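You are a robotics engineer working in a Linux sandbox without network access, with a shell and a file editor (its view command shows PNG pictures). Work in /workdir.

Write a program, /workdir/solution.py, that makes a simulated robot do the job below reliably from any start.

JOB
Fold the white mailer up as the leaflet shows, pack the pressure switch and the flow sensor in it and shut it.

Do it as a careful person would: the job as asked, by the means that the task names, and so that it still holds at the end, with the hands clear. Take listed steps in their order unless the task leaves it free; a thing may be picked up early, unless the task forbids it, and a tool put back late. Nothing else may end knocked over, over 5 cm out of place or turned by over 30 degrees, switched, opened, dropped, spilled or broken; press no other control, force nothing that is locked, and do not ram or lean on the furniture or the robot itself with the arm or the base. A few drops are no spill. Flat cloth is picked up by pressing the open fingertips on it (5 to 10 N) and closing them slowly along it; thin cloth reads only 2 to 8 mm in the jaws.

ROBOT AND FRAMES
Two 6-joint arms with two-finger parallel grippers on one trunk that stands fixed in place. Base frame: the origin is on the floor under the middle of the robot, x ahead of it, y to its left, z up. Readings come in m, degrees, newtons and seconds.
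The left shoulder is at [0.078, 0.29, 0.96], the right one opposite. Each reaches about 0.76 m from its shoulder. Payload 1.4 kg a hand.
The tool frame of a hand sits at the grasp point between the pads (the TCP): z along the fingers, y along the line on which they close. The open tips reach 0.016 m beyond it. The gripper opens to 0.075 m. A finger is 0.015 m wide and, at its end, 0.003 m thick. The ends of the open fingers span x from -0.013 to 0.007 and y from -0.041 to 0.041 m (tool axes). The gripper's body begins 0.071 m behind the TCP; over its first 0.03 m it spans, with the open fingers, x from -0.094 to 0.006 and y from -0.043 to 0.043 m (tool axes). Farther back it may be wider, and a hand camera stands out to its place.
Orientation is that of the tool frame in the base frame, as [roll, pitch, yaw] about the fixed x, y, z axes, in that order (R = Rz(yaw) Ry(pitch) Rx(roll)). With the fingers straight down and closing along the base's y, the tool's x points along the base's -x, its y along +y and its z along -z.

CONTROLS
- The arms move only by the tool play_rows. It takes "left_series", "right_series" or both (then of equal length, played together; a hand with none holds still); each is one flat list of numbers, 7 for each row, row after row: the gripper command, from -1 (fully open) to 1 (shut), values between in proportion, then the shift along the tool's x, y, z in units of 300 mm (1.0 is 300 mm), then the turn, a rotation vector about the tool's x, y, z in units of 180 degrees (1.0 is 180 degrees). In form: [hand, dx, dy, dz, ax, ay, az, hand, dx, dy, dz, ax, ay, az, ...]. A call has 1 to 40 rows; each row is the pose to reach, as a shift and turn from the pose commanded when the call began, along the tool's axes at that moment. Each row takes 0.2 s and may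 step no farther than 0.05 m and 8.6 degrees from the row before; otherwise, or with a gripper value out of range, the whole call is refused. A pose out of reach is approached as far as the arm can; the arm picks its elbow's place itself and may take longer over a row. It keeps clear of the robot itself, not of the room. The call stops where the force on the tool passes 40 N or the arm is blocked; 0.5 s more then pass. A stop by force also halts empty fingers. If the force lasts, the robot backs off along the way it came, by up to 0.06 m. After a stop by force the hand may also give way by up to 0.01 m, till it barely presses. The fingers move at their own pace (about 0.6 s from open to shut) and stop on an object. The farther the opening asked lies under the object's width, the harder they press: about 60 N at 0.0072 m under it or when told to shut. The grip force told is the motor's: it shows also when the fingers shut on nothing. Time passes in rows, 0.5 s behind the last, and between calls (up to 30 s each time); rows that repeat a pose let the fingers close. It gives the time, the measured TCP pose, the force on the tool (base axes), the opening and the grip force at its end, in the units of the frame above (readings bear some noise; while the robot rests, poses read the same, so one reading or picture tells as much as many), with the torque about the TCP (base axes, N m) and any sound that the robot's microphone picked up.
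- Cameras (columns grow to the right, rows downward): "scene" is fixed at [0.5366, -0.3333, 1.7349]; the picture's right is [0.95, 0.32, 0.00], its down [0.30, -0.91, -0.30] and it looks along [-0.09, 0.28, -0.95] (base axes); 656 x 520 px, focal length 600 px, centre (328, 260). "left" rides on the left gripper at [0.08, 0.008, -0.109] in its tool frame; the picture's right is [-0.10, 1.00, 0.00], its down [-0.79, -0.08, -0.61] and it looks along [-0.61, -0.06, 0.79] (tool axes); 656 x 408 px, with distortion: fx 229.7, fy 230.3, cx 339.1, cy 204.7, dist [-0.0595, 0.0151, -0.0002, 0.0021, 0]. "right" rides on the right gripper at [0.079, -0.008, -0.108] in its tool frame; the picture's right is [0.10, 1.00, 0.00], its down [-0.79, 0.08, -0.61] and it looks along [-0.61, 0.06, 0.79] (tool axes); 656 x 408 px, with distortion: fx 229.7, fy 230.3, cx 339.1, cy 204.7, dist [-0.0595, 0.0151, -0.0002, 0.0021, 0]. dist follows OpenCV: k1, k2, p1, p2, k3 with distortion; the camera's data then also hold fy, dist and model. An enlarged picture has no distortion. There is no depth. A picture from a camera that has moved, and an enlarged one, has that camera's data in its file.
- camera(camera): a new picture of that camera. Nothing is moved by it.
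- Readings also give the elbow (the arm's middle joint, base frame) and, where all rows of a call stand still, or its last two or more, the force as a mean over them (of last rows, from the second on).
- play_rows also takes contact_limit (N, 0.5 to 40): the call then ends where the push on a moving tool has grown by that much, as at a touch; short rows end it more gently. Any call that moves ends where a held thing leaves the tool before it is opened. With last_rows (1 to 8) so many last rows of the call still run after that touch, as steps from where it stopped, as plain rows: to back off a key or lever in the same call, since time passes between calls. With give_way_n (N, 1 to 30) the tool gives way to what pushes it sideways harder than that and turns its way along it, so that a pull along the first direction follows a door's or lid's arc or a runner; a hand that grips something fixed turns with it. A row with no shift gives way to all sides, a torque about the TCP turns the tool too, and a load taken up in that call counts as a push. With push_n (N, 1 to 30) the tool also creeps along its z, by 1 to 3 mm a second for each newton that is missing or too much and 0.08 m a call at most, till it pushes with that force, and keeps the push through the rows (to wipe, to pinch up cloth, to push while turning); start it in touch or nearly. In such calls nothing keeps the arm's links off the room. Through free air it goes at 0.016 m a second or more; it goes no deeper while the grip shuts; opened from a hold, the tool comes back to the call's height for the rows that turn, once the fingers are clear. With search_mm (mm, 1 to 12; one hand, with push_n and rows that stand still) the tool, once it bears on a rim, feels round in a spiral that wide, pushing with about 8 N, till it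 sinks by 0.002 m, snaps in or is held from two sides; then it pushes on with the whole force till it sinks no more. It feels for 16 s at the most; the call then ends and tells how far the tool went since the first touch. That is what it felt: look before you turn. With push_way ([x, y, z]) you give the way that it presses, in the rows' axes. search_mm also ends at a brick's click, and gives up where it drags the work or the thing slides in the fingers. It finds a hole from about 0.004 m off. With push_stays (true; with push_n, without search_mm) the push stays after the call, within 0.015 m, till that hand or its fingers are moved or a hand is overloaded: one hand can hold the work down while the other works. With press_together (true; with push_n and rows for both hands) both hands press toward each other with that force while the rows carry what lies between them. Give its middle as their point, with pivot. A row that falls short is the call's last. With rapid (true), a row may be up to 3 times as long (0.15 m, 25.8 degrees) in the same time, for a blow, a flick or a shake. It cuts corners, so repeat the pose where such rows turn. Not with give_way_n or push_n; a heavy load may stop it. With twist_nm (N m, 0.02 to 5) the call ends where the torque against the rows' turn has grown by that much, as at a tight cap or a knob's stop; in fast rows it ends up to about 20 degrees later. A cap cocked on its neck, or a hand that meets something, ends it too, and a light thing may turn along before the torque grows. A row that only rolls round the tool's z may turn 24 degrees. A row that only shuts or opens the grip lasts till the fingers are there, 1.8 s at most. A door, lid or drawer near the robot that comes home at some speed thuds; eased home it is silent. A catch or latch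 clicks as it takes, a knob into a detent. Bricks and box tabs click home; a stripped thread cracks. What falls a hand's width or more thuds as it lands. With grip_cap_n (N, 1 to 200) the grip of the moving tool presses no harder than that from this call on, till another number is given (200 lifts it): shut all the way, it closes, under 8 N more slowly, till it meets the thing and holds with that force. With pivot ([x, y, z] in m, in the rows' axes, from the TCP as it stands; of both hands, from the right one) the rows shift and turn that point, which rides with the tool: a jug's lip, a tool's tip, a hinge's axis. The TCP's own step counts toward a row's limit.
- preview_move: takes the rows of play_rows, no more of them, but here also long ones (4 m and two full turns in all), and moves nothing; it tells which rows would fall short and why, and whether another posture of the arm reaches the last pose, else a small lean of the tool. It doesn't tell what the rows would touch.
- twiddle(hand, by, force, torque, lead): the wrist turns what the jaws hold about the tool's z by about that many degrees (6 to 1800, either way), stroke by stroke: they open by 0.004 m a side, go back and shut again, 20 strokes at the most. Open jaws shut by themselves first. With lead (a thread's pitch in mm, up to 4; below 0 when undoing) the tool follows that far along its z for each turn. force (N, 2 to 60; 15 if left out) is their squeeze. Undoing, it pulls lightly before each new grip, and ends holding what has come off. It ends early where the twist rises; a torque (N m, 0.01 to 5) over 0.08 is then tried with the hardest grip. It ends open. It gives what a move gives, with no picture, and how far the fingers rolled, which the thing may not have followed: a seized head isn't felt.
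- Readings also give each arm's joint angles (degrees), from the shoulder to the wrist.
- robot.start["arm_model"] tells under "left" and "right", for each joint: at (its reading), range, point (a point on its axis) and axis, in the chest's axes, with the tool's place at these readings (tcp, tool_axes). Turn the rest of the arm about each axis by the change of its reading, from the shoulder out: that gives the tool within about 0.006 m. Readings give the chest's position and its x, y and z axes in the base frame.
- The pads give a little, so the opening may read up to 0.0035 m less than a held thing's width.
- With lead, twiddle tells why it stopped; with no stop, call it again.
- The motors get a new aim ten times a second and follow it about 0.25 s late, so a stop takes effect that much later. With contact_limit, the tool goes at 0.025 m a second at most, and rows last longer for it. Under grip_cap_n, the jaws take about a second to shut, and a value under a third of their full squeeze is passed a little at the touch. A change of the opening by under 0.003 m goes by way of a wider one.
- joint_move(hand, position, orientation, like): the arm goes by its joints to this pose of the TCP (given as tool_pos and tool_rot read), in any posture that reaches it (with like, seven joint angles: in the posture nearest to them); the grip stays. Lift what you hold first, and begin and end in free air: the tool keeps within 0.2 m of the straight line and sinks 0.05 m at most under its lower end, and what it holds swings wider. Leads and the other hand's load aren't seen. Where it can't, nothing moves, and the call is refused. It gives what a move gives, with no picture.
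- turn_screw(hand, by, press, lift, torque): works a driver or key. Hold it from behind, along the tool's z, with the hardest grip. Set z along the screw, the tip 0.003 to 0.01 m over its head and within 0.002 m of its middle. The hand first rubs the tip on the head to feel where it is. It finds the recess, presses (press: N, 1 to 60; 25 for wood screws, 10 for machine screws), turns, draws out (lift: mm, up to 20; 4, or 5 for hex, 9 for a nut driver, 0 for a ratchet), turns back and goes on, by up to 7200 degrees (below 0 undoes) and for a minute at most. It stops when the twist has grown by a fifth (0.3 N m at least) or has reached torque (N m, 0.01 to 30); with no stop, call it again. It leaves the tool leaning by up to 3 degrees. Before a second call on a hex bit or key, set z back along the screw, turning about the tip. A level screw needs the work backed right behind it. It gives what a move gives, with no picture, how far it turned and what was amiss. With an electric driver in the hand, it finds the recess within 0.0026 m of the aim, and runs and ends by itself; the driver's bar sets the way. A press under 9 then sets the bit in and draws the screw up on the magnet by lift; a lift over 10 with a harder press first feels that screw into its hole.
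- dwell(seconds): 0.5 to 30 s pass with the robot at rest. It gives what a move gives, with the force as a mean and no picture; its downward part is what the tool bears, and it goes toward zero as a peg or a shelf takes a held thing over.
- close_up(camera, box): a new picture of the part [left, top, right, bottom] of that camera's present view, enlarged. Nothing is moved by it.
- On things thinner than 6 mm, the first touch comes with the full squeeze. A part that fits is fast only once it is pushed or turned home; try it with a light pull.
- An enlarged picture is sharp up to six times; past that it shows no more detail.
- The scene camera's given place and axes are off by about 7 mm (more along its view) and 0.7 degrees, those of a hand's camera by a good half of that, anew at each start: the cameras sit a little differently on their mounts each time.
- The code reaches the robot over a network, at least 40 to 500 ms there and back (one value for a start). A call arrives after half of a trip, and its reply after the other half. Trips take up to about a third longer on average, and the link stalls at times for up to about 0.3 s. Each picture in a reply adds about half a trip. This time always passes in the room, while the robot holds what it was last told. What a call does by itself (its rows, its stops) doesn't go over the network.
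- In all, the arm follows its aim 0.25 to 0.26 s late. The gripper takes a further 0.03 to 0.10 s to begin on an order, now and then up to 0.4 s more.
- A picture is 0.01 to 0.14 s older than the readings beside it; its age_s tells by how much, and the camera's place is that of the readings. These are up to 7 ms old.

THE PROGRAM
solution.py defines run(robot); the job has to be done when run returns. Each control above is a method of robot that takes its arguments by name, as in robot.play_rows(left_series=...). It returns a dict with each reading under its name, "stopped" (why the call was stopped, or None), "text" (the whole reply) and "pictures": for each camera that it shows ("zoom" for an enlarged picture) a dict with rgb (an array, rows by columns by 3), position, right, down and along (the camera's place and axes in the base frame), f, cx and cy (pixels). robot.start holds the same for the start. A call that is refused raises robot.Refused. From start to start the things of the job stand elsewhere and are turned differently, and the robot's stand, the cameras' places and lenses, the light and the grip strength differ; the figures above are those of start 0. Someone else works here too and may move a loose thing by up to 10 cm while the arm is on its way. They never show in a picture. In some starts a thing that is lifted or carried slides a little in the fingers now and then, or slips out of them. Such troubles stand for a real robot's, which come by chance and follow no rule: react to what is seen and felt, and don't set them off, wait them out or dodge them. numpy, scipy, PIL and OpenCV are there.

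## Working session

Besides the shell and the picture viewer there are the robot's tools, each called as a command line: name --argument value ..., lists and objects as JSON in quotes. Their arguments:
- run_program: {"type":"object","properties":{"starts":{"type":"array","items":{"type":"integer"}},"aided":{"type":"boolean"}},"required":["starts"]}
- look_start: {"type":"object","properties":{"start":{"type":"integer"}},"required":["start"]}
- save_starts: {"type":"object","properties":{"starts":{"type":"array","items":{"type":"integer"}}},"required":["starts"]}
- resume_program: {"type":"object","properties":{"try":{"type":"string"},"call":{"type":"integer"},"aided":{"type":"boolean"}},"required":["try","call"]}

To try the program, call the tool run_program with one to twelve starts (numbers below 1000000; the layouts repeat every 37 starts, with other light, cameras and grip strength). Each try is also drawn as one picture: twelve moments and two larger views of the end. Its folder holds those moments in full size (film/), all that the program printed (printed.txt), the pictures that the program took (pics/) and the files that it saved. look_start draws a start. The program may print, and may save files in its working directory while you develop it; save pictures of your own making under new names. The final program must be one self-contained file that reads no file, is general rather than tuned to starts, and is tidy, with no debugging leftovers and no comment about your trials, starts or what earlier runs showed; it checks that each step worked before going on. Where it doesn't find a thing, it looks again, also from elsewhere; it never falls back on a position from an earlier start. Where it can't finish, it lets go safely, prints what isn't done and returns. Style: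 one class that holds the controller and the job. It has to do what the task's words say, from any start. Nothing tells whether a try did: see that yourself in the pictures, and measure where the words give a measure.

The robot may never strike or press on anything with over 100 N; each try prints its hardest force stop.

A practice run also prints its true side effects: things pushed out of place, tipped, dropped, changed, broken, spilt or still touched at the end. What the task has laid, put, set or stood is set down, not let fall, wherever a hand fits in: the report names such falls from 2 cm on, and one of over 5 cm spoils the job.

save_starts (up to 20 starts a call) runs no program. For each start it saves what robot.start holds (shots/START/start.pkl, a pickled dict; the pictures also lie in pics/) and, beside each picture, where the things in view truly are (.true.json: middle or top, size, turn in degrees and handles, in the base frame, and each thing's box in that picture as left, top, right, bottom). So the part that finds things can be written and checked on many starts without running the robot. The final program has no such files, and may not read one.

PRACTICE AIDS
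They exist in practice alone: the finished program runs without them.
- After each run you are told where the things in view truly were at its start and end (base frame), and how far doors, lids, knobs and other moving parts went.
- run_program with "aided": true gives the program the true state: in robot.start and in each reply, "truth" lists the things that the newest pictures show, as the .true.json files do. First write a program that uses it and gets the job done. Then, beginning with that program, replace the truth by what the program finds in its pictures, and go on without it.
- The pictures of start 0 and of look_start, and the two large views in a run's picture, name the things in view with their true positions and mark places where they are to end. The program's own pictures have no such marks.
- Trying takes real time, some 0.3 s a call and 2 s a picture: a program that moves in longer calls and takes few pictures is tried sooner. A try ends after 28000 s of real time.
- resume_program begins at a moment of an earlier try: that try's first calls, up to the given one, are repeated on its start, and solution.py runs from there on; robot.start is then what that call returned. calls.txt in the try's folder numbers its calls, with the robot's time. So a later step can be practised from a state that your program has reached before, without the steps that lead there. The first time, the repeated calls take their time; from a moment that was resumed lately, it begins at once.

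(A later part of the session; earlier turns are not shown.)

```bash
cd /workdir && cat src/g_job.py
```

```text
    # ------------------------------------------------------------ getting the mailer in hand and in place

    def approach(self, act, **doubts):
        """Travels to an act's first move and looks from there, till the mailer is found where it was thought to be."""
        for _ in range(3):
            self.travel(placed(self.frame, act[0]))
            if self.look(act[0].side, **doubts) < 14:
                return
            require(self.fits_here(act) > -0.4, "the mailer has been moved")
        raise Snag("the mailer does not stay in its place")

    def slide(self, goal):
        """Slides the flat blank by one stroke toward a goal."""
        detours = self.place + self.chance.random((400, 1)) * (goal - self.place) + self.chance.normal(size=(400, 3)) * (45, 45, 15)
        corners, lack = route(self.place, goal, lambda places: self.mailer_room(frames_at(places), self.shape), 25, np.array([6, 6, 2]), detours)
        way = next((corner for corner in corners[1:] if norm((corner - self.place) * (1, 1, 3)) > 20), goal) - self.place
        way /= max(1, abs(way[2]) / 55, norm(way[:2]) / 220)
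        spots = [spot for spot in SPOTS if spot[1] < 50 or self.shape.get("back", 0) < 12]
        pairs = [pair for pair in itertools.permutations(spots, 2) if 150 < norm(pair[0] - pair[1]) < 260]
        for end in self.place + np.outer((1, 0.5, 0.25), way):
            act = min((sliding(self.place, end, pair) for pair in pairs), key=lambda act: self.leeway(act, end[None])[2][0])
            if self.leeway(act, end[None])[1][0] > 0.3:
                break
        else:
            raise Snag("there is no room to slide the blank")
        self.gather(act[1])
        if self.look(*HANDS) < 14:
            self.perform(act, end, feel=True)
            self.look(*HANDS, doubt=14)

    def slide_for(self, act):
        """Slides the flat blank till there is room for an act."""
        for attempt in range(9):
            goal, leeway = self.station(act)
            if self.fits_here(act) > min(leeway - 0.15, 1) - 0.06 * attempt:
                return
            self.slide(goal)
        raise Snag("the blank could not be slid to where there is room")

    def take(self, side, hold):
        """Pinches the card, and then lets the other hand go."""
        if not self.holders:
            self.park(-side)
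        self.approach(taking(hold(side, self.shape), 75, 38))
        self.holders.add(side)
        self.perform(taking(hold(side, self.shape), 75, 38))
        require(0.8 < self.opening(side) < 11, "the jaws missed the card")
        self.leave(-side)

    def leave(self, side):
        if side in self.holders:
            self.holders.remove(side)
            self.perform(leaving(self.hold(side), 75, 32))

    def take_any(self):
        leeways = {(side, hold): self.fits_here(taking(hold(side, self.shape), 75, 38)) for side, hold in self.holds()}
        require(max(leeways.values(), default=-1) > -0.6, "the mailer lies where no hand can take it")
        self.take(*max(leeways, key=leeways.get))

    def carry_for(self, act, **terms):
        """The holding hand takes the mailer to where there is most room for an act."""
        (side,) = self.holders
        goal, leeway = self.station(carrying(self.hold(side)) + act, **terms)
        require(leeway > -0.4, "there is no room to work")
        self.park(-side)
        self.perform(carrying(self.hold(side)), goal)
        require(self.opening(side) > 0.8, "the mailer has slipped out of the jaws")

    def bring(self, act):
        if self.fits_here([{}, self.hold(*self.holders)] + act) < 1.2:
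            self.carry_for(act)

    def get_hold(self, side, hold):
        """Gets the mailer into a hand; if it is out of that hand's reach, the other one brings it."""
        def act(side, hold):
            return taking(hold(side, self.shape), 75, 38)

        if side in self.holders and apart(self.hold(side).hand, hold(side, self.shape).hand)[0] < 25:
            return
        if not self.holders and self.fits_here(act(side, hold)) < 0.3:
            self.take_any()
        if -side in self.holders:
            self.bring(act(side, hold) + leaving(self.hold(-side), 75, 32))
        elif self.fits_here(act(side, hold)) < 0.3:
            self.bring(act(side, hold))
        self.leave(side)
        self.take(side, hold)

    def holds(self):
        """The holds that the mailer offers as it is."""
        def offered(side):
            return {lid_hold: self.angle("back") > 30 and self.angle(("wing", side)) < 20,
                    front_hold: self.angle("front") > 55 and self.angle("lid") < 15,
                    wall_hold: self.angle(("inner", side)) > 80}

        return [(side, hold) for side in HANDS for hold, there in offered(side).items() if there]

    # ------------------------------------------------------------ the job

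    def get_under_front(self):
        """Pries the front wall off the bench and gets a finger of the right hand under it."""
        self.slide_for(FIRST_FOLDS)
        self.gather((PRY_DOWN[0], UNDER_FRONT[0]))
        self.approach(FIRST_FOLDS[1:])
        self.travel(placed(self.frame, UNDER_FRONT[0]))
        self.perform(PRY_DOWN + UNDER_FRONT[:2], feel=True)
        self.perform(PRY_UP, grip=14)
        lifted = self.opening(LEFT) > 52 or self.angle("front") > 7
        if lifted:
            self.perform(UNDER_FRONT[2:], grip=14)
        self.perform(PRY_OFF)
        require(lifted, "the finger slipped off the front wall's edge")

    def fold_front(self):
        """On the way, the back wall gets its first crease: it is pinned down while the floor is raised."""
        if self.angle("front") > 62 and self.angle("back") > 22:
            return
        self.get_under_front()
        if self.angle("back") > 22:
            self.begin(PIN_FLOOR, feel=True)
        else:
            self.begin(PIN_BACK + RAISE_FLOOR, feel=True)
            self.perform(PIN_BACK[-3:0:-1] + LAY_FLOOR, feel=True)
        self.look(RIGHT, unsure=["back"])
        require(self.angle("back") > 22, "the back wall did not come up")
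        self.perform(OVERFOLD + PIN_FLOOR[-3::-1])
        self.look(*HANDS, unsure=["front"])
        require(self.angle("front") > 58, "the front wall does not stand")

    def fold_back(self):
        self.get_hold(LEFT, ear_hold)
        self.park(RIGHT)
        act = raising_back(self.shape["back"])
        self.perform(act, self.station(act + leaving(act[-2], 75, 32) + taking(lid_hold(LEFT, act[-1]), 75, 38))[0])
        self.leave(LEFT)
        self.look(LEFT, doubt=12, unsure=["back"])
        require(self.shape["back"] > 55, "the back wall does not stand")

    def steady(self, side, act, back):
        """Holds the mailer by its lid where there is room for the other hand's act."""
        self.get_hold(side, lid_hold)
        self.bring([steadying(side, back)] + act)
        self.perform([steadying(side, self.shape["back"]), steadying(side, back), {"back": back, "lid": 0}])
        self.approach(act)

    def fold_ears(self, side):
        ears = [("back ear", side), ("front ear", side)]
        self.steady(-side, folding_ears(side, {**self.shape, "back": 80}), 80)
        self.perform(folding_ears(side, self.shape))
        self.look(side, unsure=ears)
        require(all(self.shape[ear] > 45 for ear in ears), "an ear does not stay in")

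    def crease_side(self, side):
        self.steady(-side, creasing_side(side, steadying(-side, 80)), 80)
        self.perform(creasing_side(side, self.hold(-side)))
        self.look(side, unsure=[("outer", side)])
        require(self.shape["outer", side] > 30, "the side wall did not come up")

    def square_up(self, side):
        """Gets both ears of a side into that hand's jaws, with the front and back walls upright."""
        def turning():
            return taking(slant_front_hold(-side, self.shape), 75, 38) + squaring_front(-side, self.shape["front"])

        self.steady(-side, pinching_ears(side) + [backed(steadying(-side, 87), 75, 32)] + turning(), 84)
        self.perform(pinching_ears(side))
        require(1.55 < self.opening(side) < 5, "the jaws missed the back ear")
        self.holders.add(side)
        self.perform([self.hold(side)] * 2, grip=4)
        self.leave(-side)
        self.approach(turning(), unsure=["front"])
        self.perform(turning())
        self.perform(easing_walls(self.hold(side)), grip=5)
        self.perform([self.hold(side)] * 3)
        self.perform(leaving(slant_front_hold(-side, self.shape), 75, 32))
        self.look(-side, unsure=["front", "back"])
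        require(min(self.angle("front"), self.angle("back")) > 81, "the walls do not stay upright")

    def lock_side(self, side):
        self.bring(standing_side(side) + rolling(side) + clamping(side))
        self.perform([led(self.hold(-side), press=8)])
        self.approach(standing_side(side))
        clicks = self.clicks
        self.perform(standing_side(side) + rolling(side))
        for press, grip in itertools.product((21, 25, 28), (200, 12, 7.5, 4)):
            if self.clicks == clicks:
                self.perform(clamping(side) * (grip == 200) + locking(side, press), grip=grip)
        self.perform(locking(side, 0), grip=12)
        self.perform(off_side(side) + [{("outer", side): 90, ("top", side): 80, ("inner", side): 100}])
        require(self.clicks > clicks, "the tab did not click home")

    def first_side(self):
        self.square_up(LEFT)
        self.lock_side(RIGHT)

    def second_side(self):
        self.get_hold(RIGHT, wall_hold)
        self.lock_side(LEFT)

    def spot(self, item, camera, reach):
        """Seeks an item with a camera, within reach of where it was last seen; notes where it is and tells whether it was found."""
        near = self.things.get(item, self.things[TRAY]).frame[:3, 3] * (1, 1, 0)
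        roughly = find_block(self.shot(camera).view, item, near, reach)
        for guess in ([roughly.frame[:3, 3] * (1, 1, 0)] if roughly else []) + [near]:
            foot = 4.0 if block_room(self.things[TRAY], guess) < 5 else 0.0
            block = find_block(self.shot(camera, guess + CORNERS * (75, 75, 25)).view, item, guess, 70, foot)
            if block:
                self.things[item] = block
                return True
        return False

    def seek(self, item):
        """Finds an item with the scene camera or else, from a few places, with the hands' cameras."""
        if self.spot(item, SCENE, 500) or self.spot(item, RIGHT, 100):
            return
        for side in HANDS:
            self.leave(side)
        self.park_both()
        if self.spot(item, SCENE, 500):
            return
        last = self.things.get(item, self.things[TRAY]).frame[:3, 3]
        for side, target in itertools.product((RIGHT, LEFT), (last, (last + self.frame[:3, 3]) / 2, self.frame[:3, 3])):
            with contextlib.suppress(Snag):
                self.travel(self.vantage(side, target))
            found = self.spot(item, side, 500) or self.spot(item, SCENE, 500)
            self.park(side)
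            if found:
                return
        raise Snag(f"the {item} was not found")

    def grasp_for(self, item, mind_mailer=True):
        leeway = self.hand_leeway(self.things[item].frame @ GRASPS.hand, 55, item, mind_mailer)
        best = np.argmin(GRASPS.awkward + 30 * np.maximum(0.7 - leeway, 0) ** 2)
        require(leeway[best] > 0, f"the {item} cannot be grasped where it lies")
        return Grasp(*(column[best] for column in GRASPS))

    def clear_way(self, items):
        """Puts the mailer where it can be packed and is out of the way of the hand that fetches the items."""
        fetching = [picking(self.things[item].frame @ self.grasp_for(item, False).hand, JAWS)[:3] for item in items]
        balls = hull(RIGHT, solve(RIGHT, np.array([move.hand for act in fetching for move in act])), JAWS)
        arm, radii = cKDTree(balls.reshape(-1, 3)), np.r_[np.tile(np.maximum(BALL_RADII, 25), len(balls)), 0]

        def room(places):
            distance, nearest = arm.query(carry(frames_at(places), outline_points(self.shape, 45)), distance_upper_bound=110)
            return (distance - radii[nearest]).min(1)

        act = [{}] + [beat for u in BAYS for beat in stowing(u)]
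        if room(self.place[None])[0] < (45 if self.holders else 20) or self.fits_here(act) < 0.6:
            if not self.holders:
                self.take_any()
            self.carry_for(act, places=STATIONS[::3][room(STATIONS[::3]) > 55], together=False)
        for side in HANDS:
            self.leave(side)
        self.park(LEFT)

    def pick(self, item):
        """Makes sure from close by that an item is still in its place, and lifts it."""
        block, grasp = self.things[item], self.grasp_for(item)
        self.travel(picking(block.frame @ grasp.hand, JAWS)[0])
        require(self.spot(item, RIGHT, 130), f"the {item} is gone from its place")
        along, across, _ = carry(inv(block.frame), self.things[item].frame[:3, 3])
        require(np.hypot(along, across) < 22, f"the {item} has been moved")
        self.last_pick = picking(block.frame @ pose((0.2 * along, 0.8 * across, 0)) @ grasp.hand, grasp.opening)
        self.go(self.last_pick)
        require(self.laden(RIGHT), f"the jaws missed the {item}")
        del self.things[item]
        return grasp

    def note_if_packed(self, item):
        """An item that was just seen counts as packed if it lies in the mailer, clear of the lid's flaps and of the other bay."""
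        block = self.things[item]
        u, v, _ = carry(inv(self.frame) @ block.frame, CORNERS * block.size).T
        if np.abs(u).max() < 60 and -44 < v.min() and v.max() < 54 and (self.packed or min(u.max(), -u.min()) < 8):
            self.packed[item] = u.mean()
            del self.things[item]

    def pack_next(self):
        """Packs the nearer of the items that are not in the mailer yet."""
        count, items = len(self.packed), [item for item in ITEMS if item not in self.packed]
        self.park(LEFT)
        for item in items:
            self.seek(item)
            self.note_if_packed(item)
        if len(self.packed) > count or not items:
            return
        self.clear_way(items)
        item = min(items, key=lambda item: norm(self.things[item].frame[:2, 3] - (SHOULDER_X, -SHOULDER_Y)))
        bay = next((np.clip(u - 54 * np.sign(u), -36, 36) for u in self.packed.values()), BAYS[0])
        act = stowing(bay, self.pick(item), self.opening(RIGHT))
        self.approach(act)
        require(self.laden(RIGHT), f"the {item} has slipped out of the jaws")
        self.perform(act[:2])
        self.perform(act[2:], grip=7)
        self.things[item] = Block(self.frame @ lying(bay, 0, 90), BLOCKS[item], 0)
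        self.seek(item)
        self.note_if_packed(item)
        require(item in self.packed, f"the {item} does not lie well in the mailer")

    def fold_tuck(self):
        self.get_hold(LEFT, lid_hold)
        self.bring(swinging_tuck(self.shape))
        self.approach(swinging_tuck(self.shape))
        self.perform(swinging_tuck(self.shape))
        self.look(RIGHT, unsure=["tuck"])
        require(self.angle("tuck") > 35, "the tuck did not fold over")

    def fold_wing(self, side, then):
        """Folds a wing flat on the lid and keeps hold of both."""
        def act():
            holds = [self.hold(holder) for holder in self.holders]
            return swinging_wing(side, self.shape, holds) * (self.angle(("wing", side)) < 38) + flattening_wing(side, self.shape, holds)

        if not self.holders and self.fits_here(act()) < 0.3:
            self.take_any()
            self.carry_for(act(), together=False)
            self.leave(*self.holders)
            self.park_both()
        if self.holders:
            self.bring(act() + then)
        self.approach(act())
        self.perform(act())
        self.holders.add(side)
        require(3.5 < self.opening(side) < 10, "the wing did not fold over")

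    def fold_wings(self):
        """Ends with the lid half down, its right wing inside the box and its left wing in the left hand."""
        if self.angle(("wing", RIGHT)) < 75:
            self.get_hold(LEFT, lid_hold)
        self.fold_wing(RIGHT, [backed(self.hold(side), 75, 32) for side in self.holders])
        self.leave(LEFT)
        self.fold_wing(LEFT, tilting_lid(self.shape) + off_wing(RIGHT, {**self.shape, "lid": 44}))
        self.perform(tilting_lid(self.shape))
        self.holders.remove(RIGHT)
        self.perform(off_wing(RIGHT, self.shape))

    def shut_lid(self):
        def acts():
            hold, lowered = self.hold(LEFT), {**self.shape, "lid": 68}
            return folding_tuck(hold, self.shape), lowering_lid(hold, self.shape), shutting(led(hold, refold("lid", self.shape, lid=68)), lowered)

        self.fold_wings()
        self.bring(sum(acts(), []))
        self.approach(sum(acts(), []))
        for act in acts():
            self.perform(act)
        self.holders.remove(LEFT)
        self.inspect(["lid"])
        require(self.angle("lid") > 85, "the lid does not stay shut")

    def steps(self):
        """Each step's words, its method, and the creases that may stand anyhow if it is broken off."""
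        walls = ["front", "back"]
        steps = [("find the mailer", self.survey, None),
                 ("make room", lambda: self.slide_for(FIRST_FOLDS), []),
                 ("fold the front wall up", self.fold_front, walls),
                 ("fold the back wall up", self.fold_back, walls)]
        for side in (RIGHT, LEFT):
            ears = [("front ear", side), ("back ear", side)]
            steps += [(f"fold the {HANDS[side]} ears in", partial(self.fold_ears, side), walls + ears),
                      (f"raise the {HANDS[side]} wall", partial(self.crease_side, side), walls + ears + [("outer", side)])]
        return steps + [("roll and lock the right wall", self.first_side, walls),
                        ("roll and lock the left wall", self.second_side, []),
                        ("pack the first item", self.pack_next, []),
                        ("pack the second item", self.pack_next, []),
                        ("fold the tuck over", self.fold_tuck, ["tuck"]),
                        ("fold the wings in and shut the lid", self.shut_lid, ["lid", "tuck", ("wing", LEFT), ("wing", RIGHT)])]

    def let_go(self):
        """Puts a held item back where it was taken, and draws both hands out of the mailer."""
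        if self.laden(RIGHT) and self.last_pick:
            self.go([Move(RIGHT, pose(max(0, 90 - self.hand(RIGHT)[2, 3]) * Z) @ self.hand(RIGHT))])
            self.travel(self.last_pick[-1])
            self.go(self.last_pick[-1:1:-2] + self.last_pick[2:3] * 2 + self.last_pick[1::-1])
        card = cKDTree(card_points(self.shape))
        for side in sorted(HANDS, key=self.holders.__contains__):
            if card.query(self.hand(side)[:3, 3])[0] < 45:
                move = Move(side, self.hand(side), min(self.opening(side) + 18, JAWS) * (self.opening(side) > 0.8))
                for away in (backed(move, 70, move.opening), led(move, pose(60 * Z))):
                    with contextlib.suppress(Snag):
                        self.go([move, move, away])
                        break
        self.holders.clear()

    def inspect(self, unsure):
        """Looks at the mailer afresh with all three cameras, the hands well clear of it."""
        self.park_both()
        views = []
        for side in HANDS:
            with contextlib.suppress(Snag):
                self.travel(self.vantage(side, carry(self.frame, (0, 20, 40))))
                views.append(self.shot(side).view)
            self.park(side)
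        self.make_out(views + [self.shot(SCENE, card_points(self.shape)).view], 20, unsure)

    def do_job(self):
        steps = self.steps()
        for number, (words, step, creases) in enumerate(steps):
            for attempt in range(5):
                try:
                    if attempt and creases is not None:
                        self.let_go()
                        self.inspect(creases)
                    step()
                    break
                except Snag as snag:
                    print(f"Trying to {words}: {snag}.")
            else:
                with contextlib.suppress(Snag):
                    self.let_go()
                    self.park_both()
                print("Not done: " + "; ".join(step[0] for step in steps[number:]) + ".")
                return
        print("The mailer is folded, packed and shut.")


def run(robot):
    MailerPacker(robot).do_job()
```

```bash
cd /workdir && cat src/a_geo.py src/e_plan.py && cat b.sh o.sh && ls; ls runs 2>/dev/null | tail -5
```

```text
"""Folds the white mailer, packs the pressure switch and the flow sensor in it and shuts it.

Lengths are in mm and angles in degrees. The world frame is the robot's base frame raised to the bench top.
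The mailer's frame lies on the bench under the middle of its floor: u to its right, v toward its lid, z up.
"""
import contextlib
import itertools
import re
from collections import namedtuple
from functools import partial

import cv2
import numpy as np
from scipy.ndimage import gaussian_filter1d, map_coordinates
from scipy.optimize import least_squares
from scipy.spatial import ConvexHull, cKDTree
from scipy.spatial.transform import Rotation

inv, norm = np.linalg.inv, np.linalg.norm
X, Y, Z = np.eye(3)
LEFT, SCENE, RIGHT = -1, 0, 1
HANDS = {LEFT: "left", RIGHT: "right"}
CAMERAS = {**HANDS, SCENE: "scene"}


# ---------------------------------------------------------------- poses

def cos(degrees):
    return np.cos(np.radians(degrees))


def sin(degrees):
    return np.sin(np.radians(degrees))


def atan(y, x):
    return np.degrees(np.arctan2(y, x))


def wrap(degrees):
    return (degrees + 180) % 360 - 180


def unit(v):
    v = np.asarray(v, float)
    return v / np.maximum(norm(v, axis=-1, keepdims=True), 1e-12)


def pose(position=(0, 0, 0), rotation=np.eye(3)):
    position, rotation = np.asarray(position), np.asarray(rotation)
    out = np.zeros(np.broadcast_shapes(position.shape[:-1], rotation.shape[:-2]) + (4, 4))
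    out[..., :3, :3], out[..., :3, 3], out[..., 3, 3] = rotation, position, 1
    return out


def turn(axis, degrees, about=(0, 0, 0)):
    """The motion that turns round an axis through a point; degrees may be an array."""
    a, b, c = axis
    cross = np.array([[0, -c, b], [c, 0, -a], [-b, a, 0]])
    degrees = np.asarray(degrees, float)[..., None, None]
    rotation = np.eye(3) + sin(degrees) * cross + (1 - cos(degrees)) * (cross @ cross)
    return pose(about - rotation @ about, rotation)


def lying(x, y, yaw):
    return pose((x, y, 0)) @ turn(Z, yaw)


def yaw_of(frame):
    return atan(frame[1, 0], frame[0, 0])


def nudge(six):
    """A small motion from three shifts and a rotation vector."""
    return pose(six[:3], Rotation.from_rotvec(six[3:6], degrees=True).as_matrix())


def carry(frame, points):
    """Points given in a frame (or in each of a stack of frames), in the frame's parent."""
    points = np.asarray(points, float)
    if points.ndim == 1:
        return frame[..., :3, :3] @ points + frame[..., :3, 3]
    return points @ np.swapaxes(frame[..., :3, :3], -1, -2) + frame[..., None, :3, 3]


def aim(tip, along, camera_side):
    """The hand's pose with its fingertips at a point, its fingers along a direction and its camera to one side."""
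    z = unit(along)
    x = unit(camera_side - z * (z @ camera_side))
    return pose(tip, np.column_stack([x, np.cross(z, x), z]))


def leaning(heading, lean):
    """The direction that leans from straight down toward a heading."""
    return np.array([cos(heading) * sin(lean), sin(heading) * sin(lean), -cos(lean)])


def apart(a, b):
    """Distance and angle between poses."""
    trace = (a[..., :3, :3] * b[..., :3, :3]).sum((-1, -2))
    return norm(a[..., :3, 3] - b[..., :3, 3], axis=-1), np.degrees(np.arccos(np.clip((trace - 1) / 2, -1, 1)))


def between(a, b, shares):
    shares = np.asarray(shares)[:, None]
    twist = Rotation.from_matrix(a[:3, :3].T @ b[:3, :3]).as_rotvec()
    return pose(a[:3, 3] + shares * (b[:3, 3] - a[:3, 3]), a[:3, :3] @ Rotation.from_rotvec(shares * twist).as_matrix())


# ---------------------------------------------------------------- the arms
# A hand's pose is that of its tool frame moved out to the fingertips.

BENCH = 740.0
TIP = 16.0
JAWS = 75.0
SHOULDER_X, SHOULDER_Y, SHOULDER_Z = 60.0, 300.0, 960.0 - BENCH
UPPER_ARM, FOREARM, FOREARM_RISE, WRIST, PALM, PALM_OFFSET = 264.0, 245.0, 60.0, 74.0, 166.3 + TIP, 43.9
JOINT_RANGE = np.array([[-148, 173], [-88, 118], [2, 175], [-88, 88], [2, 178], [-118, 118]], float)
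JOINT_ZERO = np.array([0, 0, 90, 0, 90, 0], float)
JOINT_STIFFNESS = np.array([330, 330, 330, 15, 16, 11]) * 1e3 * np.pi / 180
PARKED = np.array([-25, -15, 125, 60, 90, 0], float)


def chain(side, joints):
    """The hand's pose, and a point and the direction of each joint's axis, for one or many sets of joint angles."""
    top = SHOULDER_Z + UPPER_ARM + FOREARM_RISE
    points = np.array([[0, 0, SHOULDER_Z], [20, 0, SHOULDER_Z], [20, 0, SHOULDER_Z + UPPER_ARM], [20 + FOREARM, 0, top],
                       [20 + FOREARM + WRIST, 0, top], [55 + FOREARM + WRIST, 0, top]]) + (SHOULDER_X, -side * SHOULDER_Y, 0)
    axes = np.array([side * Z, Y, Y, Y, -side * Z, side * X])
    link, moved_points, moved_axes = np.eye(4), [], []
    for point, axis, angle in zip(points, axes, np.moveaxis(joints - JOINT_ZERO, -1, 0)):
        link = link @ turn(axis, angle, point)
        moved_points.append(carry(link, point))
        moved_axes.append(link[..., :3, :3] @ axis)
    hand = link @ pose(points[4] + (PALM, 0, -PALM_OFFSET), np.column_stack([-Z, Y, X]))
    return hand, np.stack(moved_points, -2), np.stack(moved_axes, -2)


def solve(side, hand):
    """Joint angles for one or many poses of the hand. Out of reach, the elbow's angle falls below its range."""
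    wrist = carry(hand, (-PALM_OFFSET, 0, -PALM)) - (SHOULDER_X, -side * SHOULDER_Y, SHOULDER_Z)
    pan = atan(wrist[..., 1], wrist[..., 0])
    local = turn(Z, -pan) @ hand
    pitch = atan(-local[..., 2, 2], local[..., 0, 2])
    swing = np.degrees(np.arcsin(np.clip(local[..., 1, 2], -1, 1)))
    roll = atan(local[..., 1, 0], local[..., 1, 1])
    out = norm(wrist[..., :2], axis=-1) - 20 - WRIST * cos(pitch)
    up = wrist[..., 2] + WRIST * sin(pitch)
    lower = np.hypot(FOREARM, FOREARM_RISE)
    stretch = (out ** 2 + up ** 2 - UPPER_ARM ** 2 - lower ** 2) / (2 * UPPER_ARM * lower)
    bend = np.degrees(np.arccos(np.clip(stretch, -1, 1)))
    shoulder = atan(out, up) - atan(lower * sin(bend), UPPER_ARM + lower * cos(bend))
    elbow = bend + atan(FOREARM_RISE, FOREARM)
    return np.stack([side * pan, shoulder, np.where(stretch < 1, elbow, 100 * (1 - stretch)),
                     wrap(pitch - shoulder - elbow + 90), 90 - side * swing, side * roll], -1)


# What the readings don't tell of an arm: six joint offsets, its camera's seat (shift, turn) and its shoulder's shift.
# Of the scene camera: its seat.
ARM_SPREAD = np.array([.3, .3, .3, 3, 3, 3, 3, 3, 3, .3, .3, .3, 4, 4, 10])
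FAULT_SPREAD = {LEFT: ARM_SPREAD, RIGHT: ARM_SPREAD, SCENE: np.array([7, 7, 15, .6, .6, .6])}
SHOULDER_PITCH = 1.2


def sag(side, joints):
    """How far the joints stand beyond their readings under the weight of the wrist and the hand."""
    hand, points, axes = chain(side, joints)
    masses = np.stack([points[..., 4, :], points[..., 5, :], carry(hand, (-44, 0, -111))], -2)
    levers = np.einsum("m,...jmi->...ji", (0.47, 0.4, 0.7), masses[..., None, :, :] - points[..., None, :])
    moments = (np.cross(levers, -9.81e-3 * Z) * axes).sum(-1)
    return moments * (0, 0, 0, 0.48, 1.25, 0) + (0, SHOULDER_PITCH, 0, 0, 0, 0)


def shoulder_seat(faults):
    return pose(faults[12:]) @ turn(Y, -SHOULDER_PITCH, (SHOULDER_X, 0, SHOULDER_Z - 41))


def true_hand(side, joints, faults):
    """Where the hand is when its joints read so."""
    return shoulder_seat(faults) @ chain(side, joints + faults[:6] + sag(side, joints))[0]


def true_joints(side, hand, faults):
    """What the joints read when the hand is there."""
    joints = solve(side, inv(shoulder_seat(faults)) @ hand) - faults[:6]
    return joints - sag(side, joints - sag(side, joints))


def strain(side, joints, pushes):
    """How far the soft joints must be led on for the fingertips to exert these forces and moments (N, N mm)."""
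    hand, points, axes = chain(side, joints)
    levers = np.concatenate([np.cross(axes, hand[..., None, :3, 3] - points), axes], -1)
    return (levers @ pushes[..., None])[..., 0] / JOINT_STIFFNESS


def beads(a, b, radius, count):
    return np.column_stack([np.linspace(a, b, count), np.full(count, radius)])


FINGER_BALLS = np.vstack([[(0, 0, -5, 7), (-4, 0, -16, 10), (-6, 0, -29, 12), (-8, 3, -45, 15), (-10, 9, -62, 17), (-10, 13, -78, 17)],
                          beads((-20, 0, -36), (-84, 4, -74), 12, 5), beads((-32, 6, -66), (-58, 6, -78), 16, 2)])
PALM_BALLS = np.vstack([beads((x, -33, -95), (x, 33, -95), 12, 5) for x in (-86, -65, -44, -24, -4)]
                       + [beads((-44, 0, -126), (-44, 0, -186), 30, 4), beads((-20, 0, -142), (70, 0, -142), 8, 7),
                          [(86, 0, -138, 20)]])
FINGERS = 2 * len(FINGER_BALLS)
BALL_RADII = np.r_[FINGER_BALLS[:, 3], FINGER_BALLS[:, 3], PALM_BALLS[:, 3], [30] * 6, [35] * 10, [40] * 4]
SHY_RADII = np.r_[BALL_RADII[:-20], [40] * 20]  # The robot keeps its wrists farther from each other than from the room.


def hull(side, joints, opening=0):
    """Middles of the balls (of BALL_RADII) that stand for an arm's bulk; the fingers come first."""
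    hand, points, axes = chain(side, joints)
    shoulder, elbow, wrist, swivel = (points[..., i, :] for i in (1, 2, 3, 4))
    motor, across = -side * axes[..., 4, :], axes[..., 3, :]
    rods = ((swivel + 30 * motor, swivel + 75 * motor, 3), (swivel + 50 * motor, wrist, 3),
            (wrist - 15 * across, wrist + 15 * across, 2), (wrist, elbow, 8), ((shoulder + elbow) / 2, elbow, 4))
    finger = FINGER_BALLS[:, :3] + np.asarray(opening)[..., None, None] / 2 * Y
    return np.concatenate([carry(hand, part) for part in (finger, finger * (1, -1, 1), PALM_BALLS[:, :3])]
                          + [np.linspace(a, b, n, axis=-2) for a, b, n in rods], -2)


def joint_room(joints):
    """Degrees left to the nearest end of a joint's range; a nearly straight elbow counts as an end."""
    return np.minimum(joints - JOINT_RANGE[:, 0] - (0, 0, 22, 0, 10, 0), JOINT_RANGE[:, 1] - joints - (0, 0, 10, 0, 10, 0))


# ---------------------------------------------------------------- the mailer
# A shape is a dict: where the floor lies (the keys of PLACE) and each panel's angle at its crease. What is left out is 0.

Panel = namedtuple("Panel", "parent hinge axis outline")
CARD = 3.0


def cut_panels():
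    """The blank as it lies flat. Panels that come in pairs are named (kind, side)."""
    def both(half):
        return half + [(-u, v) for u, v in half[::-1] if u]

    ear = [(80, 54.7), (123, 54.7), (126.8, 58.8), (126.8, 88.6), (102, 103.2), (80, 104.8)]
    cut = {"floor": (None, (0, 0), X, both([(83.3, -51.5), (83.3, 51.5)])),
           "front": ("floor", (0, -51.5), -X, both([(0, -95.6), (5.5, -97), (9.3, -101), (10.9, -106.6), (80, -106.6), (80, -51.5)])),
           "back": ("floor", (0, 51.5), X, both([(80, 51.5), (80, 106.6)])),
           "lid": ("back", (0, 106.6), X, both([(72.1, 106.6), (72.1, 206.1)])),
           "tuck": ("lid", (0, 206.1), X, both([(67, 206.1), (67, 235), (65.5, 242.3), (61.3, 248.5), (55, 252.7), (48, 254.2)]))}
    for side in HANDS:
        pairs = {"front ear": ("front", [(u, -v) for u, v in ear[::-1]]),
                 "back ear": ("back", ear),
                 "outer": ("floor", [(83.3, -51.5), (88, -53.1), (138.4, -53.1), (138.4, 53.1), (88, 53.1), (83.3, 51.5)]),
                 "top": (("outer", side), [(138.4, -49), (145.1, -48.7), (145.1, 48.7), (138.4, 49)]),
                 "inner": (("top", side), [(145.1, -48.7), (197.3, -45.8), (197.3, -9.8), (200.3, -7.8), (200.3, 7.8),
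                                           (197.3, 9.8), (197.3, 45.8), (145.1, 48.7)]),
                 "wing": ("lid", [(72.1, 108.8), (79, 110), (87, 114), (95, 120.5), (103, 129.5), (110, 139.5),
                                  (117.3, 151.3), (117.3, 183.3), (72.1, 199)])}
        for kind, (parent, outline) in pairs.items():
            cut[kind, side] = (parent, (side * outline[0][0], 0), -side * Y, [(side * u, v) for u, v in outline][::side])
    return {name: Panel(parent, np.r_[hinge, CARD / 2], axis, np.column_stack([outline, np.full(len(outline), CARD / 2)]))
            for name, (parent, hinge, axis, outline) in cut.items()}


PANELS = cut_panels()
NAMES = list(PANELS)
PLACE = ("x", "y", "yaw", "z", "tip", "roll")


def folded(name, shape):
    """The motion that takes a panel from the flat blank to where the creases' angles put it."""
    panel = PANELS[name]
    if panel.parent is None:
        return np.eye(4)
    return folded(panel.parent, shape) @ turn(panel.axis, shape.get(name, 0), panel.hinge)


def floor_frame(shape):
    x, y, yaw, z, tip, roll = (shape.get(key, 0) for key in PLACE)
    return pose(z * Z) @ lying(x, y, yaw) @ turn(X, tip, PANELS["back"].hinge) @ turn(Y, roll)


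def panel_frames(shape):
    frames = {"floor": floor_frame(shape)}
    for name in NAMES[1:]:
        parent, hinge, axis, _ = PANELS[name]
        frames[name] = frames[parent] @ turn(axis, shape[name], hinge) if shape.get(name) else frames[parent]
    return np.array(list(frames.values()))


def on_panels(frames, panels, points, is_point=1):
    """Points (or directions) of the flat blank, each moved with the panel of that number."""
    return np.einsum("nij,nj->ni", frames[panels, :3, :3], points) + is_point * frames[panels, :3, 3]


def panel_chart():
    chart = np.full((2400, 2400), -1, np.int16)
    for number, panel in enumerate(PANELS.values()):
        cv2.fillPoly(chart, [np.round(panel.outline[:, 1::-1] * 4 + 1200).astype(np.int32)], number)
    return chart


PANEL_CHART = panel_chart()


def panel_at(points):
    """The number of the panel at points of the flat blank, or -1."""
    cells = np.clip(points[..., :2] * 4 + 1200.5, 0, 2399).astype(int)
    return PANEL_CHART[cells[..., 0], cells[..., 1]]


def rim_samples(step=5.0):
    """Points along all cuts and creases: place, outward direction, panel, and the panel beyond the crease or -1."""
    samples = []
    for number, panel in enumerate(PANELS.values()):
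        for a, b in zip(panel.outline, np.roll(panel.outline, -1, 0)):
            count, outward = int(round(norm(b - a) / step)), np.cross(unit(b - a), Z)
            for point in a + np.outer(np.arange(count) + 0.5, b - a) / count:
                beyond = panel_at(point + 0.6 * outward)
                if beyond < number:
                    samples.append((point, outward, number, beyond))
    return [np.array(column) for column in zip(*samples)]


RIM, RIM_OUTWARD, RIM_PANEL, RIM_BEYOND = rim_samples()
SHEET = np.array([p for p in itertools.product(np.arange(-196, 200, 8.), np.arange(-104, 254, 8.), [CARD / 2])
                  if panel_at(np.array(p)) >= 0])


def card_points(shape):
    """Points all over the mailer."""
    return on_panels(panel_frames(shape), np.r_[RIM_PANEL, panel_at(SHEET)], np.vstack([RIM, SHEET]))


def outline_points(shape, spacing):
    """Some points along the mailer's cuts and creases, in its own frame."""
    points = on_panels(panel_frames({**shape, "x": 0, "y": 0, "yaw": 0}), RIM_PANEL, RIM)
    return points[np.unique(np.round(points / spacing), axis=0, return_index=True)[1]]


# ---------------------------------------------------------------- where there is room to work

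TRUNK = Block(pose((0, 0, 785 - BENCH)), (330, 820, 75), 0)
STATIONS = np.array(list(itertools.product(range(270, 600, 10), range(-200, 310, 12), range(-150, 20, 4))), float)


def block_room(block, points):
    """Distance of points from a block; below 0 inside."""
    into = inv(block.frame @ pose(block.size[2] / 2 * Z))
    beyond = np.abs(into[:3, :3] @ points.reshape(-1, 3).T + into[:3, 3:]) - np.array(block.size)[:, None] / 2
    return (norm(np.maximum(beyond, 0), axis=0) + np.minimum(beyond.max(0), 0)).reshape(points.shape[:-1])


def body_room(points):
    """Distance of points from the robot's trunk and its post."""
    return np.minimum(block_room(TRUNK, points), norm(points[..., :2], axis=-1) - 34)


def own_room(balls):
    """Room between a hand and its own upper arm and shoulder."""
    shoulder = 2 * balls[..., -4, :] - balls[..., -1, :]
    spine = np.concatenate([np.linspace(shoulder, balls[..., -1, :], 8), np.linspace(shoulder, shoulder - 110 * Z, 4)])
    return (norm(balls[..., :-20, :] - spine[..., None, :], axis=-1) - BALL_RADII[:-20] - 50).min((0, -1))


def arms_room(balls, others):
    squares = (balls ** 2).sum(-1)[..., None] + (others ** 2).sum(-1)[..., None, :] - 2 * balls @ np.swapaxes(others, -1, -2)
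    return (np.sqrt(np.abs(squares)) - SHY_RADII - SHY_RADII[:, None]).min((-1, -2))


def frames_at(places):
    return pose(places * (1, 1, 0)) @ turn(Z, places[:, 2])


def line(start, end, step):
    return np.linspace(start, end, int(np.abs((end - start) / step).max()) + 2)


def route(start, goal, room, wanted, step, detours):
    """The corners of a way from start to goal that keeps the wanted room (less near its ends), by up to two detours; and what it lacks."""
    ends = room(np.array([start, goal]))

    def lack(a, b):
        points = line(a, b, step)
        near_ends = [have - 2 + np.abs((points - end) / step).max(1) for end, have in zip((start, goal), ends)]
        return max(0, (np.minimum(wanted, np.minimum(*near_ends)) - room(points)).max())

    best = (lack(start, goal), [start, goal])
    tried = []
    for via in sorted(detours, key=lambda via: norm((via - start) / step) + norm((via - goal) / step)):
        if not best[0] or len(tried) > 300:
            break
        if lack(via, via) < 3:
            tried.append((via, lack(start, via), lack(via, goal)))
            best = min(best, (max(tried[-1][1:]), [start, via, goal]), key=lambda way: way[0])
    firsts, seconds = (sorted(tried, key=lambda entry: entry[leg])[:10] for leg in (1, 2))
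    for (a, first, _), (b, _, last) in itertools.product(firsts, seconds):
        if max(first, last) < best[0]:
            best = min(best, (max(first, last, lack(a, b)), [start, a, b, goal]), key=lambda way: way[0])
    return best[::-1]
# brief: snags, stops and the last lines of each try of a run
for f in /workdir/runs/${1}*/out.txt; do echo "#" $(basename $(dirname $f)) $(grep -c SNAG $f) snags, last $(grep '^== [0-9]' $f | tail -1 | cut -c3-24) $(tail -1 $f); grep -B${2:-1} 'SNAG\|Error' $f | grep -v '^--' | cut -c1-230; grep '   ! ' $f | grep -v click | cut -c4-80 | head -4; done
for r in "$@"; do for f in /workdir/runs/${r}*/out.txt; do echo "#" $(basename $(dirname $f)); grep -v "  cal" $f; done; done
ana.py
b.sh
build.py
cal1.py
cal2.py
cal3.py
cal4.py
cal5.py
chk.py
clr.py
dev
dry.py
exp
fmap.py
g1.py
geo0.py
lay.py
mk.py
mont.py
o.sh
ovl.py
pics
reach.py
rect.py
runs
shots
show.sh
solution.py
src
st1.py
start0
t1.py
t2.py
t3.py
t4.py
t5.py
v
x.py
107_start21
107_start25
107_start33
107_start4
107_start9
```

```bash
cd /workdir && sed -n 1,62p src/c_find.py && cat build.py && cat dev/sub.py && ls dev
```

```text
# ---------------------------------------------------------------- finding things

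Block = namedtuple("Block", "frame size misfit")
DIRECTIONS = 16


def sweep(view, outline, places, yaws, slack, bonus=None):
    """Tries an outline at every place and yaw; gives the best (merit, x, y, yaw) for each yaw, the best first.

    outline(yaw) gives points on its edges, and points a little way along them with the bright side to the left.
    """
    slope = np.dstack(np.gradient(view.tone)[::-1])
    strength = np.clip((norm(slope, axis=2) - 0.008) / 0.015, 0, 1)
    heading = atan(slope[..., 1], slope[..., 0]) + 90
    reach = int(slack * view.lens[0] / norm(view.pose[:3, 3] - places.mean(0)) + 0.5)
    disc = cv2.getStructuringElement(cv2.MORPH_ELLIPSE, (2 * reach + 1,) * 2)
    maps = np.array([cv2.blur(cv2.dilate(strength * (np.abs(wrap(heading - k * 360 / DIRECTIONS)) < 22), disc), (reach | 1,) * 2)
                     for k in range(DIRECTIONS)])
    maps = np.pad(maps - maps.mean(0) - 0.15, ((0, 0), (1, 1), (1, 1)))
    best = []
    for yaw in yaws:
        at, onward = (pixels(view, points + places[:, None]) for points in outline(yaw))
        way = np.round(atan(*np.moveaxis((onward - at)[..., ::-1], -1, 0)) * DIRECTIONS / 360).astype(int) % DIRECTIONS
        column, row = np.moveaxis(np.clip(at + 1.5, 0, np.array(maps.shape[:0:-1]) - 1).astype(int), -1, 0)
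        merit = maps[way, row, column].sum(1) + (bonus(places, yaw) if bonus else 0)
        best.append((merit.max(), *places[merit.argmax(), :2], yaw))
    return sorted(best, reverse=True)


def grid(centre, reach, step):
    steps = np.arange(-reach, reach + 1, step)
    return np.array([(centre[0] + x, centre[1] + y, 0) for x in steps for y in steps if np.hypot(x, y) <= reach])


def find_mailer(view, shape, spread, reach):
    """Seeks the mailer, turned any way, within reach of where the shape has it."""
    centre = floor_frame(shape)[:3, 3]

    def outline(yaw):
        turned = {**shape, "yaw": yaw}
        edges, frames = visible_edges(view._replace(balls=view.balls[:0], lens=(30, 30, *view.lens[2:])), turned), panel_frames(turned)
        chosen = np.flatnonzero(edges.polarity >= 0)[::len(edges.panel) // 100 + 1]
        points = on_panels(frames, edges.panel, edges.flat)[chosen] - centre
        bright_left = np.sign(edges.across[:, 1] * edges.along[:, 0] - edges.across[:, 0] * edges.along[:, 1])
        return points, points + (edges.run * bright_left[:, None])[chosen]

    guesses = sweep(view, outline, grid(centre, reach, 12), range(-180, 180, 6), 8)[:6]
    return max((fit([view], {**shape, "x": x, "y": y, "yaw": yaw}, {**spread, "x": 8, "y": 8, "yaw": 4}) for _, x, y, yaw in guesses),
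               key=lambda sight: sight.count * sight.agreement)


def fit_blank(shot):
    """The place of the flat blank whose edges are marked in a shot."""
    seen, flat = (points[:, 0] + 1j * points[:, 1] for points in (ground(shot.view, shot.pixel, CARD), shot.flat))
    yaw = np.angle(np.vdot(flat - flat.mean(), seen - seen.mean()))
    middle = seen.mean() - flat.mean() * np.exp(1j * yaw)
    return {"x": middle.real, "y": middle.imag, "yaw": wrap(np.degrees(yaw) + 45) - 45}


SHEET_CORNERS = np.array([(-210, 0, 2), (210, 0, 2), (210, 150, 262), (-210, 150, 262)], float)
"""build.py final | build.py LAST SNAGS [STEP run...] | build.py snippet.py run:call..."""
import sys,glob,pickle,base64,zlib
src=''.join(open(f).read() for f in sorted(glob.glob('/workdir/src/*.py'))); a=sys.argv[1:]; S=[]; snip=''
def marks(r): return [(d.split('/')[-1],pickle.load(open(d+'/marks.pkl','rb'))) for d in sorted(glob.glob(f'/workdir/runs/{r}' if '_' in r else f'/workdir/runs/{r}_*'))]
if a[0].endswith('.py'):
    snip=open(a[0]).read(); compile(snip,'snip','exec')
    for r,c in (x.split(':') for x in a[1:]): S.append(pickle.loads(marks(r)[0][1]['c'+c]))
    a=[0,0]
if a[0]!='final':
    for r in a[3:]:
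        for d,M in marks(r):
            if int(a[2]) in M: S.append(pickle.loads(M[int(a[2])])); print(d,'call',S[-1][2]['n'],end='; ')
    src+=open('/workdir/dev/wrap.py').read()+f"SNIP={snip!r}\nLAST={a[0]}\nSNAGS={a[1]}\nSTATES={base64.b64encode(zlib.compress(pickle.dumps(S)))!r}\n"
compile(src,'solution.py','exec'); open('/workdir/solution.py','w').write(src)
def sub(f,a,b):
    f=f if '/' in f else __import__('glob').glob(f'/workdir/src/{f}_*.py')[0]
    s=open(f).read(); assert s.count(a)==1,(f,a,s.count(a)); open(f,'w').write(s.replace(a,b))
def redef(f,name,text):
    """replace a def (function or method) by new text"""
    import re
    f=__import__('glob').glob(f'/workdir/src/{f}_*.py')[0]; s=open(f).read()
    m=re.search(r'^( *)def '+name+r'\(.*\n(?:\n*\1 .*\n)*',s,re.M); assert m,name
    open(f,'w').write(s[:m.start()]+text.lstrip('\n')+(s[m.end():] if text else s[m.end():].lstrip('\n')))
dry.py
dry2.py
layouts.py
sub.py
tools.py
wrap.py
```

```bash
cd /workdir && grep -v "  cal" runs/107_start9/out.txt | cut -c1-210 | head -60
```

```text
== 0 find the mailer t=0 cpu=1
45 survey: box(0, 0, 0, 0) LOOK 0.97/381
== 1 make room t=80 cpu=29
   station 380,148,-26 1.7 from 339,155,-79
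65 slide: L(-55 130 83)+0-2-1 o0.0 F1 ^1.1 R(170 -0 83)-2+0-3 o0.0 F1 ^-0.2 box(-1, -6, -4, 0) front?
   station 380,148,-26 1.7 from 320,227,-28
86 slide: L(0 165 83)-1+1+0 o0.0 F2 ^1.8 R(115 -0 83)-2+1-3 o0.0 F3 ^-0.7 box(-7, 9, 1, 0)
   station 380,148,-26 1.7 from 379,157,-25
== 2 fold the front wall up t=130 cpu=41
   station 380,148,-26 1.7 from 379,157,-25
94 approach: box(-1, 1, 0, 0) LOOK 0.94/495
100 get_under_front: L(-35 -77 1)+0-2+1 o63.2 F20 ^0.4 R(30 -124 6)-1-1+0 o0.0 F2 box(-2, -2, 0, 0)
101 get_under_front: L(-35 -76 14)+0+2-1 o60.1 F23 ^0.4 box(-2, -3, 0, 0) front=24
102 get_under_front: R(30 -92 13)-1-3-4 o0.0 F3 box(-2, -2, 0, 0)
103 get_under_front: L(-35 -77 73)-1-2-0 o74.9 F2 ^0.4 box(-3, 2, 1, 2) front=10
108 fold_front: L(0 92 3)-2+2+3 o0.0 F16 ^3.3 R(30 -91 28)+0+0+0 o0.0 F2 box(-3, 14, 1, 39) back=38
112 fold_front: L(10 20 3)-2-0+5 o0.0 F12 ^6.4 box(-2, 1, 1, 2) front=26 back=35
114 fold_front: box(-2, 1, 0, 2) LOOK 0.90/516
115 fold_front: L(-16 20 68)+1+1+5 o0.0 F2 ^6.4 R(30 -104 63)+1+1-1 o0.0 F3 box(-1, 13, 5, 0) front=57
118 fold_front: box(-1, 1, 0, 0) LOOK 0.87/818
118 do_job: L(-15 9 68)+1+1+5 o0.0 F2 ^6.4 R(20 -119 63)+1+1-1 o0.0 F3 SNAG the front wall does not stand ['fold_front']
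128 inspect: box(-1, 0, 0, 0) LOOK 0.91/1150
== 2 fold the front wall up t=205 cpu=47
   station 370,160,-26 1.1 from 383,170,-19
146 slide: L(115 0 83)-0+1+0 o0.0 F2 ^2.0 R(-115 0 83)+1-0-1 o0.0 F2 ^1.7 box(-1, 5, 2, 0) back?
   station 380,172,-22 1.5 from 373,162,-24
154 approach: box(-2, 1, 0, 0) LOOK 0.90/517
160 get_under_front: L(-35 -77 1)+1-1+1 o63.2 F19 ^0.7 R(30 -124 6)-1-1+0 o0.0 F2 box(-1, -2, 0, 0)
161 get_under_front: L(-35 -76 14)+1+10-5 o36.3 F17 ^0.7 box(-1, -4, 0, 0) front=73
162 get_under_front: R(30 -92 13)-1-1-1 o0.0 F2 box(-1, -5, 0, 0) front=96
163 get_under_front: L(-35 -77 73)-1-2+0 o74.5 F2 ^0.7 box(-2, -3, 0, 0) front=57
167 fold_front: L(10 20 3)-4-0+4 o0.0 F13 ^5.7 box(0, -4, 0, 0)
169 fold_front: box(-1, 1, 0, 0) LOOK 0.84/484
170 fold_front: L(-16 20 68)+1+1+5 o0.0 F1 ^5.7 R(30 -104 63)+1+1-1 o0.0 F2 box(1, 1, 0, 0) front=66
173 fold_front: box(0, 0, 0, 0) LOOK 0.88/858
== 3 fold the back wall up t=274 cpu=61
177 approach: box(-2, -1, 0, 0) LOOK 0.90/525 lid~-4
178 take: R(45 -64 29)-2-1+1 o2.3 F1 box(-2, 0, 0, 0)
   station 390,196,-34 2.3 from 374,159,-24
179 carry_for: R(45 -64 29)-0-1+1 o2.3 F4 box(-1, 0, 0, 0)
182 approach: box(1, 1, 0, 0) LOOK 0.90/527
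183 take: L(-99 78 20)-1-0+2 o2.0 F3
184 leave: R(46 -94 97)-1+2-1 o32.4 F3
   station 550,148,-22 2.6 from 388,196,-34
186 fold_back: L(-99 58 33)+3+0+4 o2.0 F3 box(7, -2, -1, 1) back=78
187 leave: L(-156 68 80)+1+1-0 o32.0 F3 box(7, -2, -1, 0) back=64
189 fold_back: box(-2, -1, -1, 0) LOOK 0.88/656
== 4 fold the right ears in t=310 cpu=68
192 approach: box(-2, 2, -1, 0) LOOK 0.91/676
193 take: L(-56 97 100)-1-1+0 o2.0 F4
   station 340,256,-62 1.8 from 556,141,-23
194 carry_for: L(-56 97 100)+0+0+1 o2.0 F3 box(0, 5, 0, 1)
195 steady: L(-56 70 108)-2-6-3 o2.0 F6 box(-3, -9, 0, 0) back=74 lid=4
198 approach: box(-2, -1, 0, 0) front? LOOK 0.87/595
200 fold_ears: R(117 -18 85)+1-0-3 o0.0 F2 box(-3, -2, 0, 0) front=78 feR=69 beR=74 front?
202 fold_ears: box(-1, 0, 0, 0) front? LOOK 0.88/597 front~62
== 5 raise the right wall t=342 cpu=72
   station 340,184,-70 2.5 from 329,253,-62
204 carry_for: L(-54 81 108)-2-2-1 o2.0 F1 box(-3, 7, 0, 0) front=63 back=76
205 steady: L(-56 70 108)-2+0-2 o2.0 F11 box(-3, 5, 0, 1) back=80 lid=1
```

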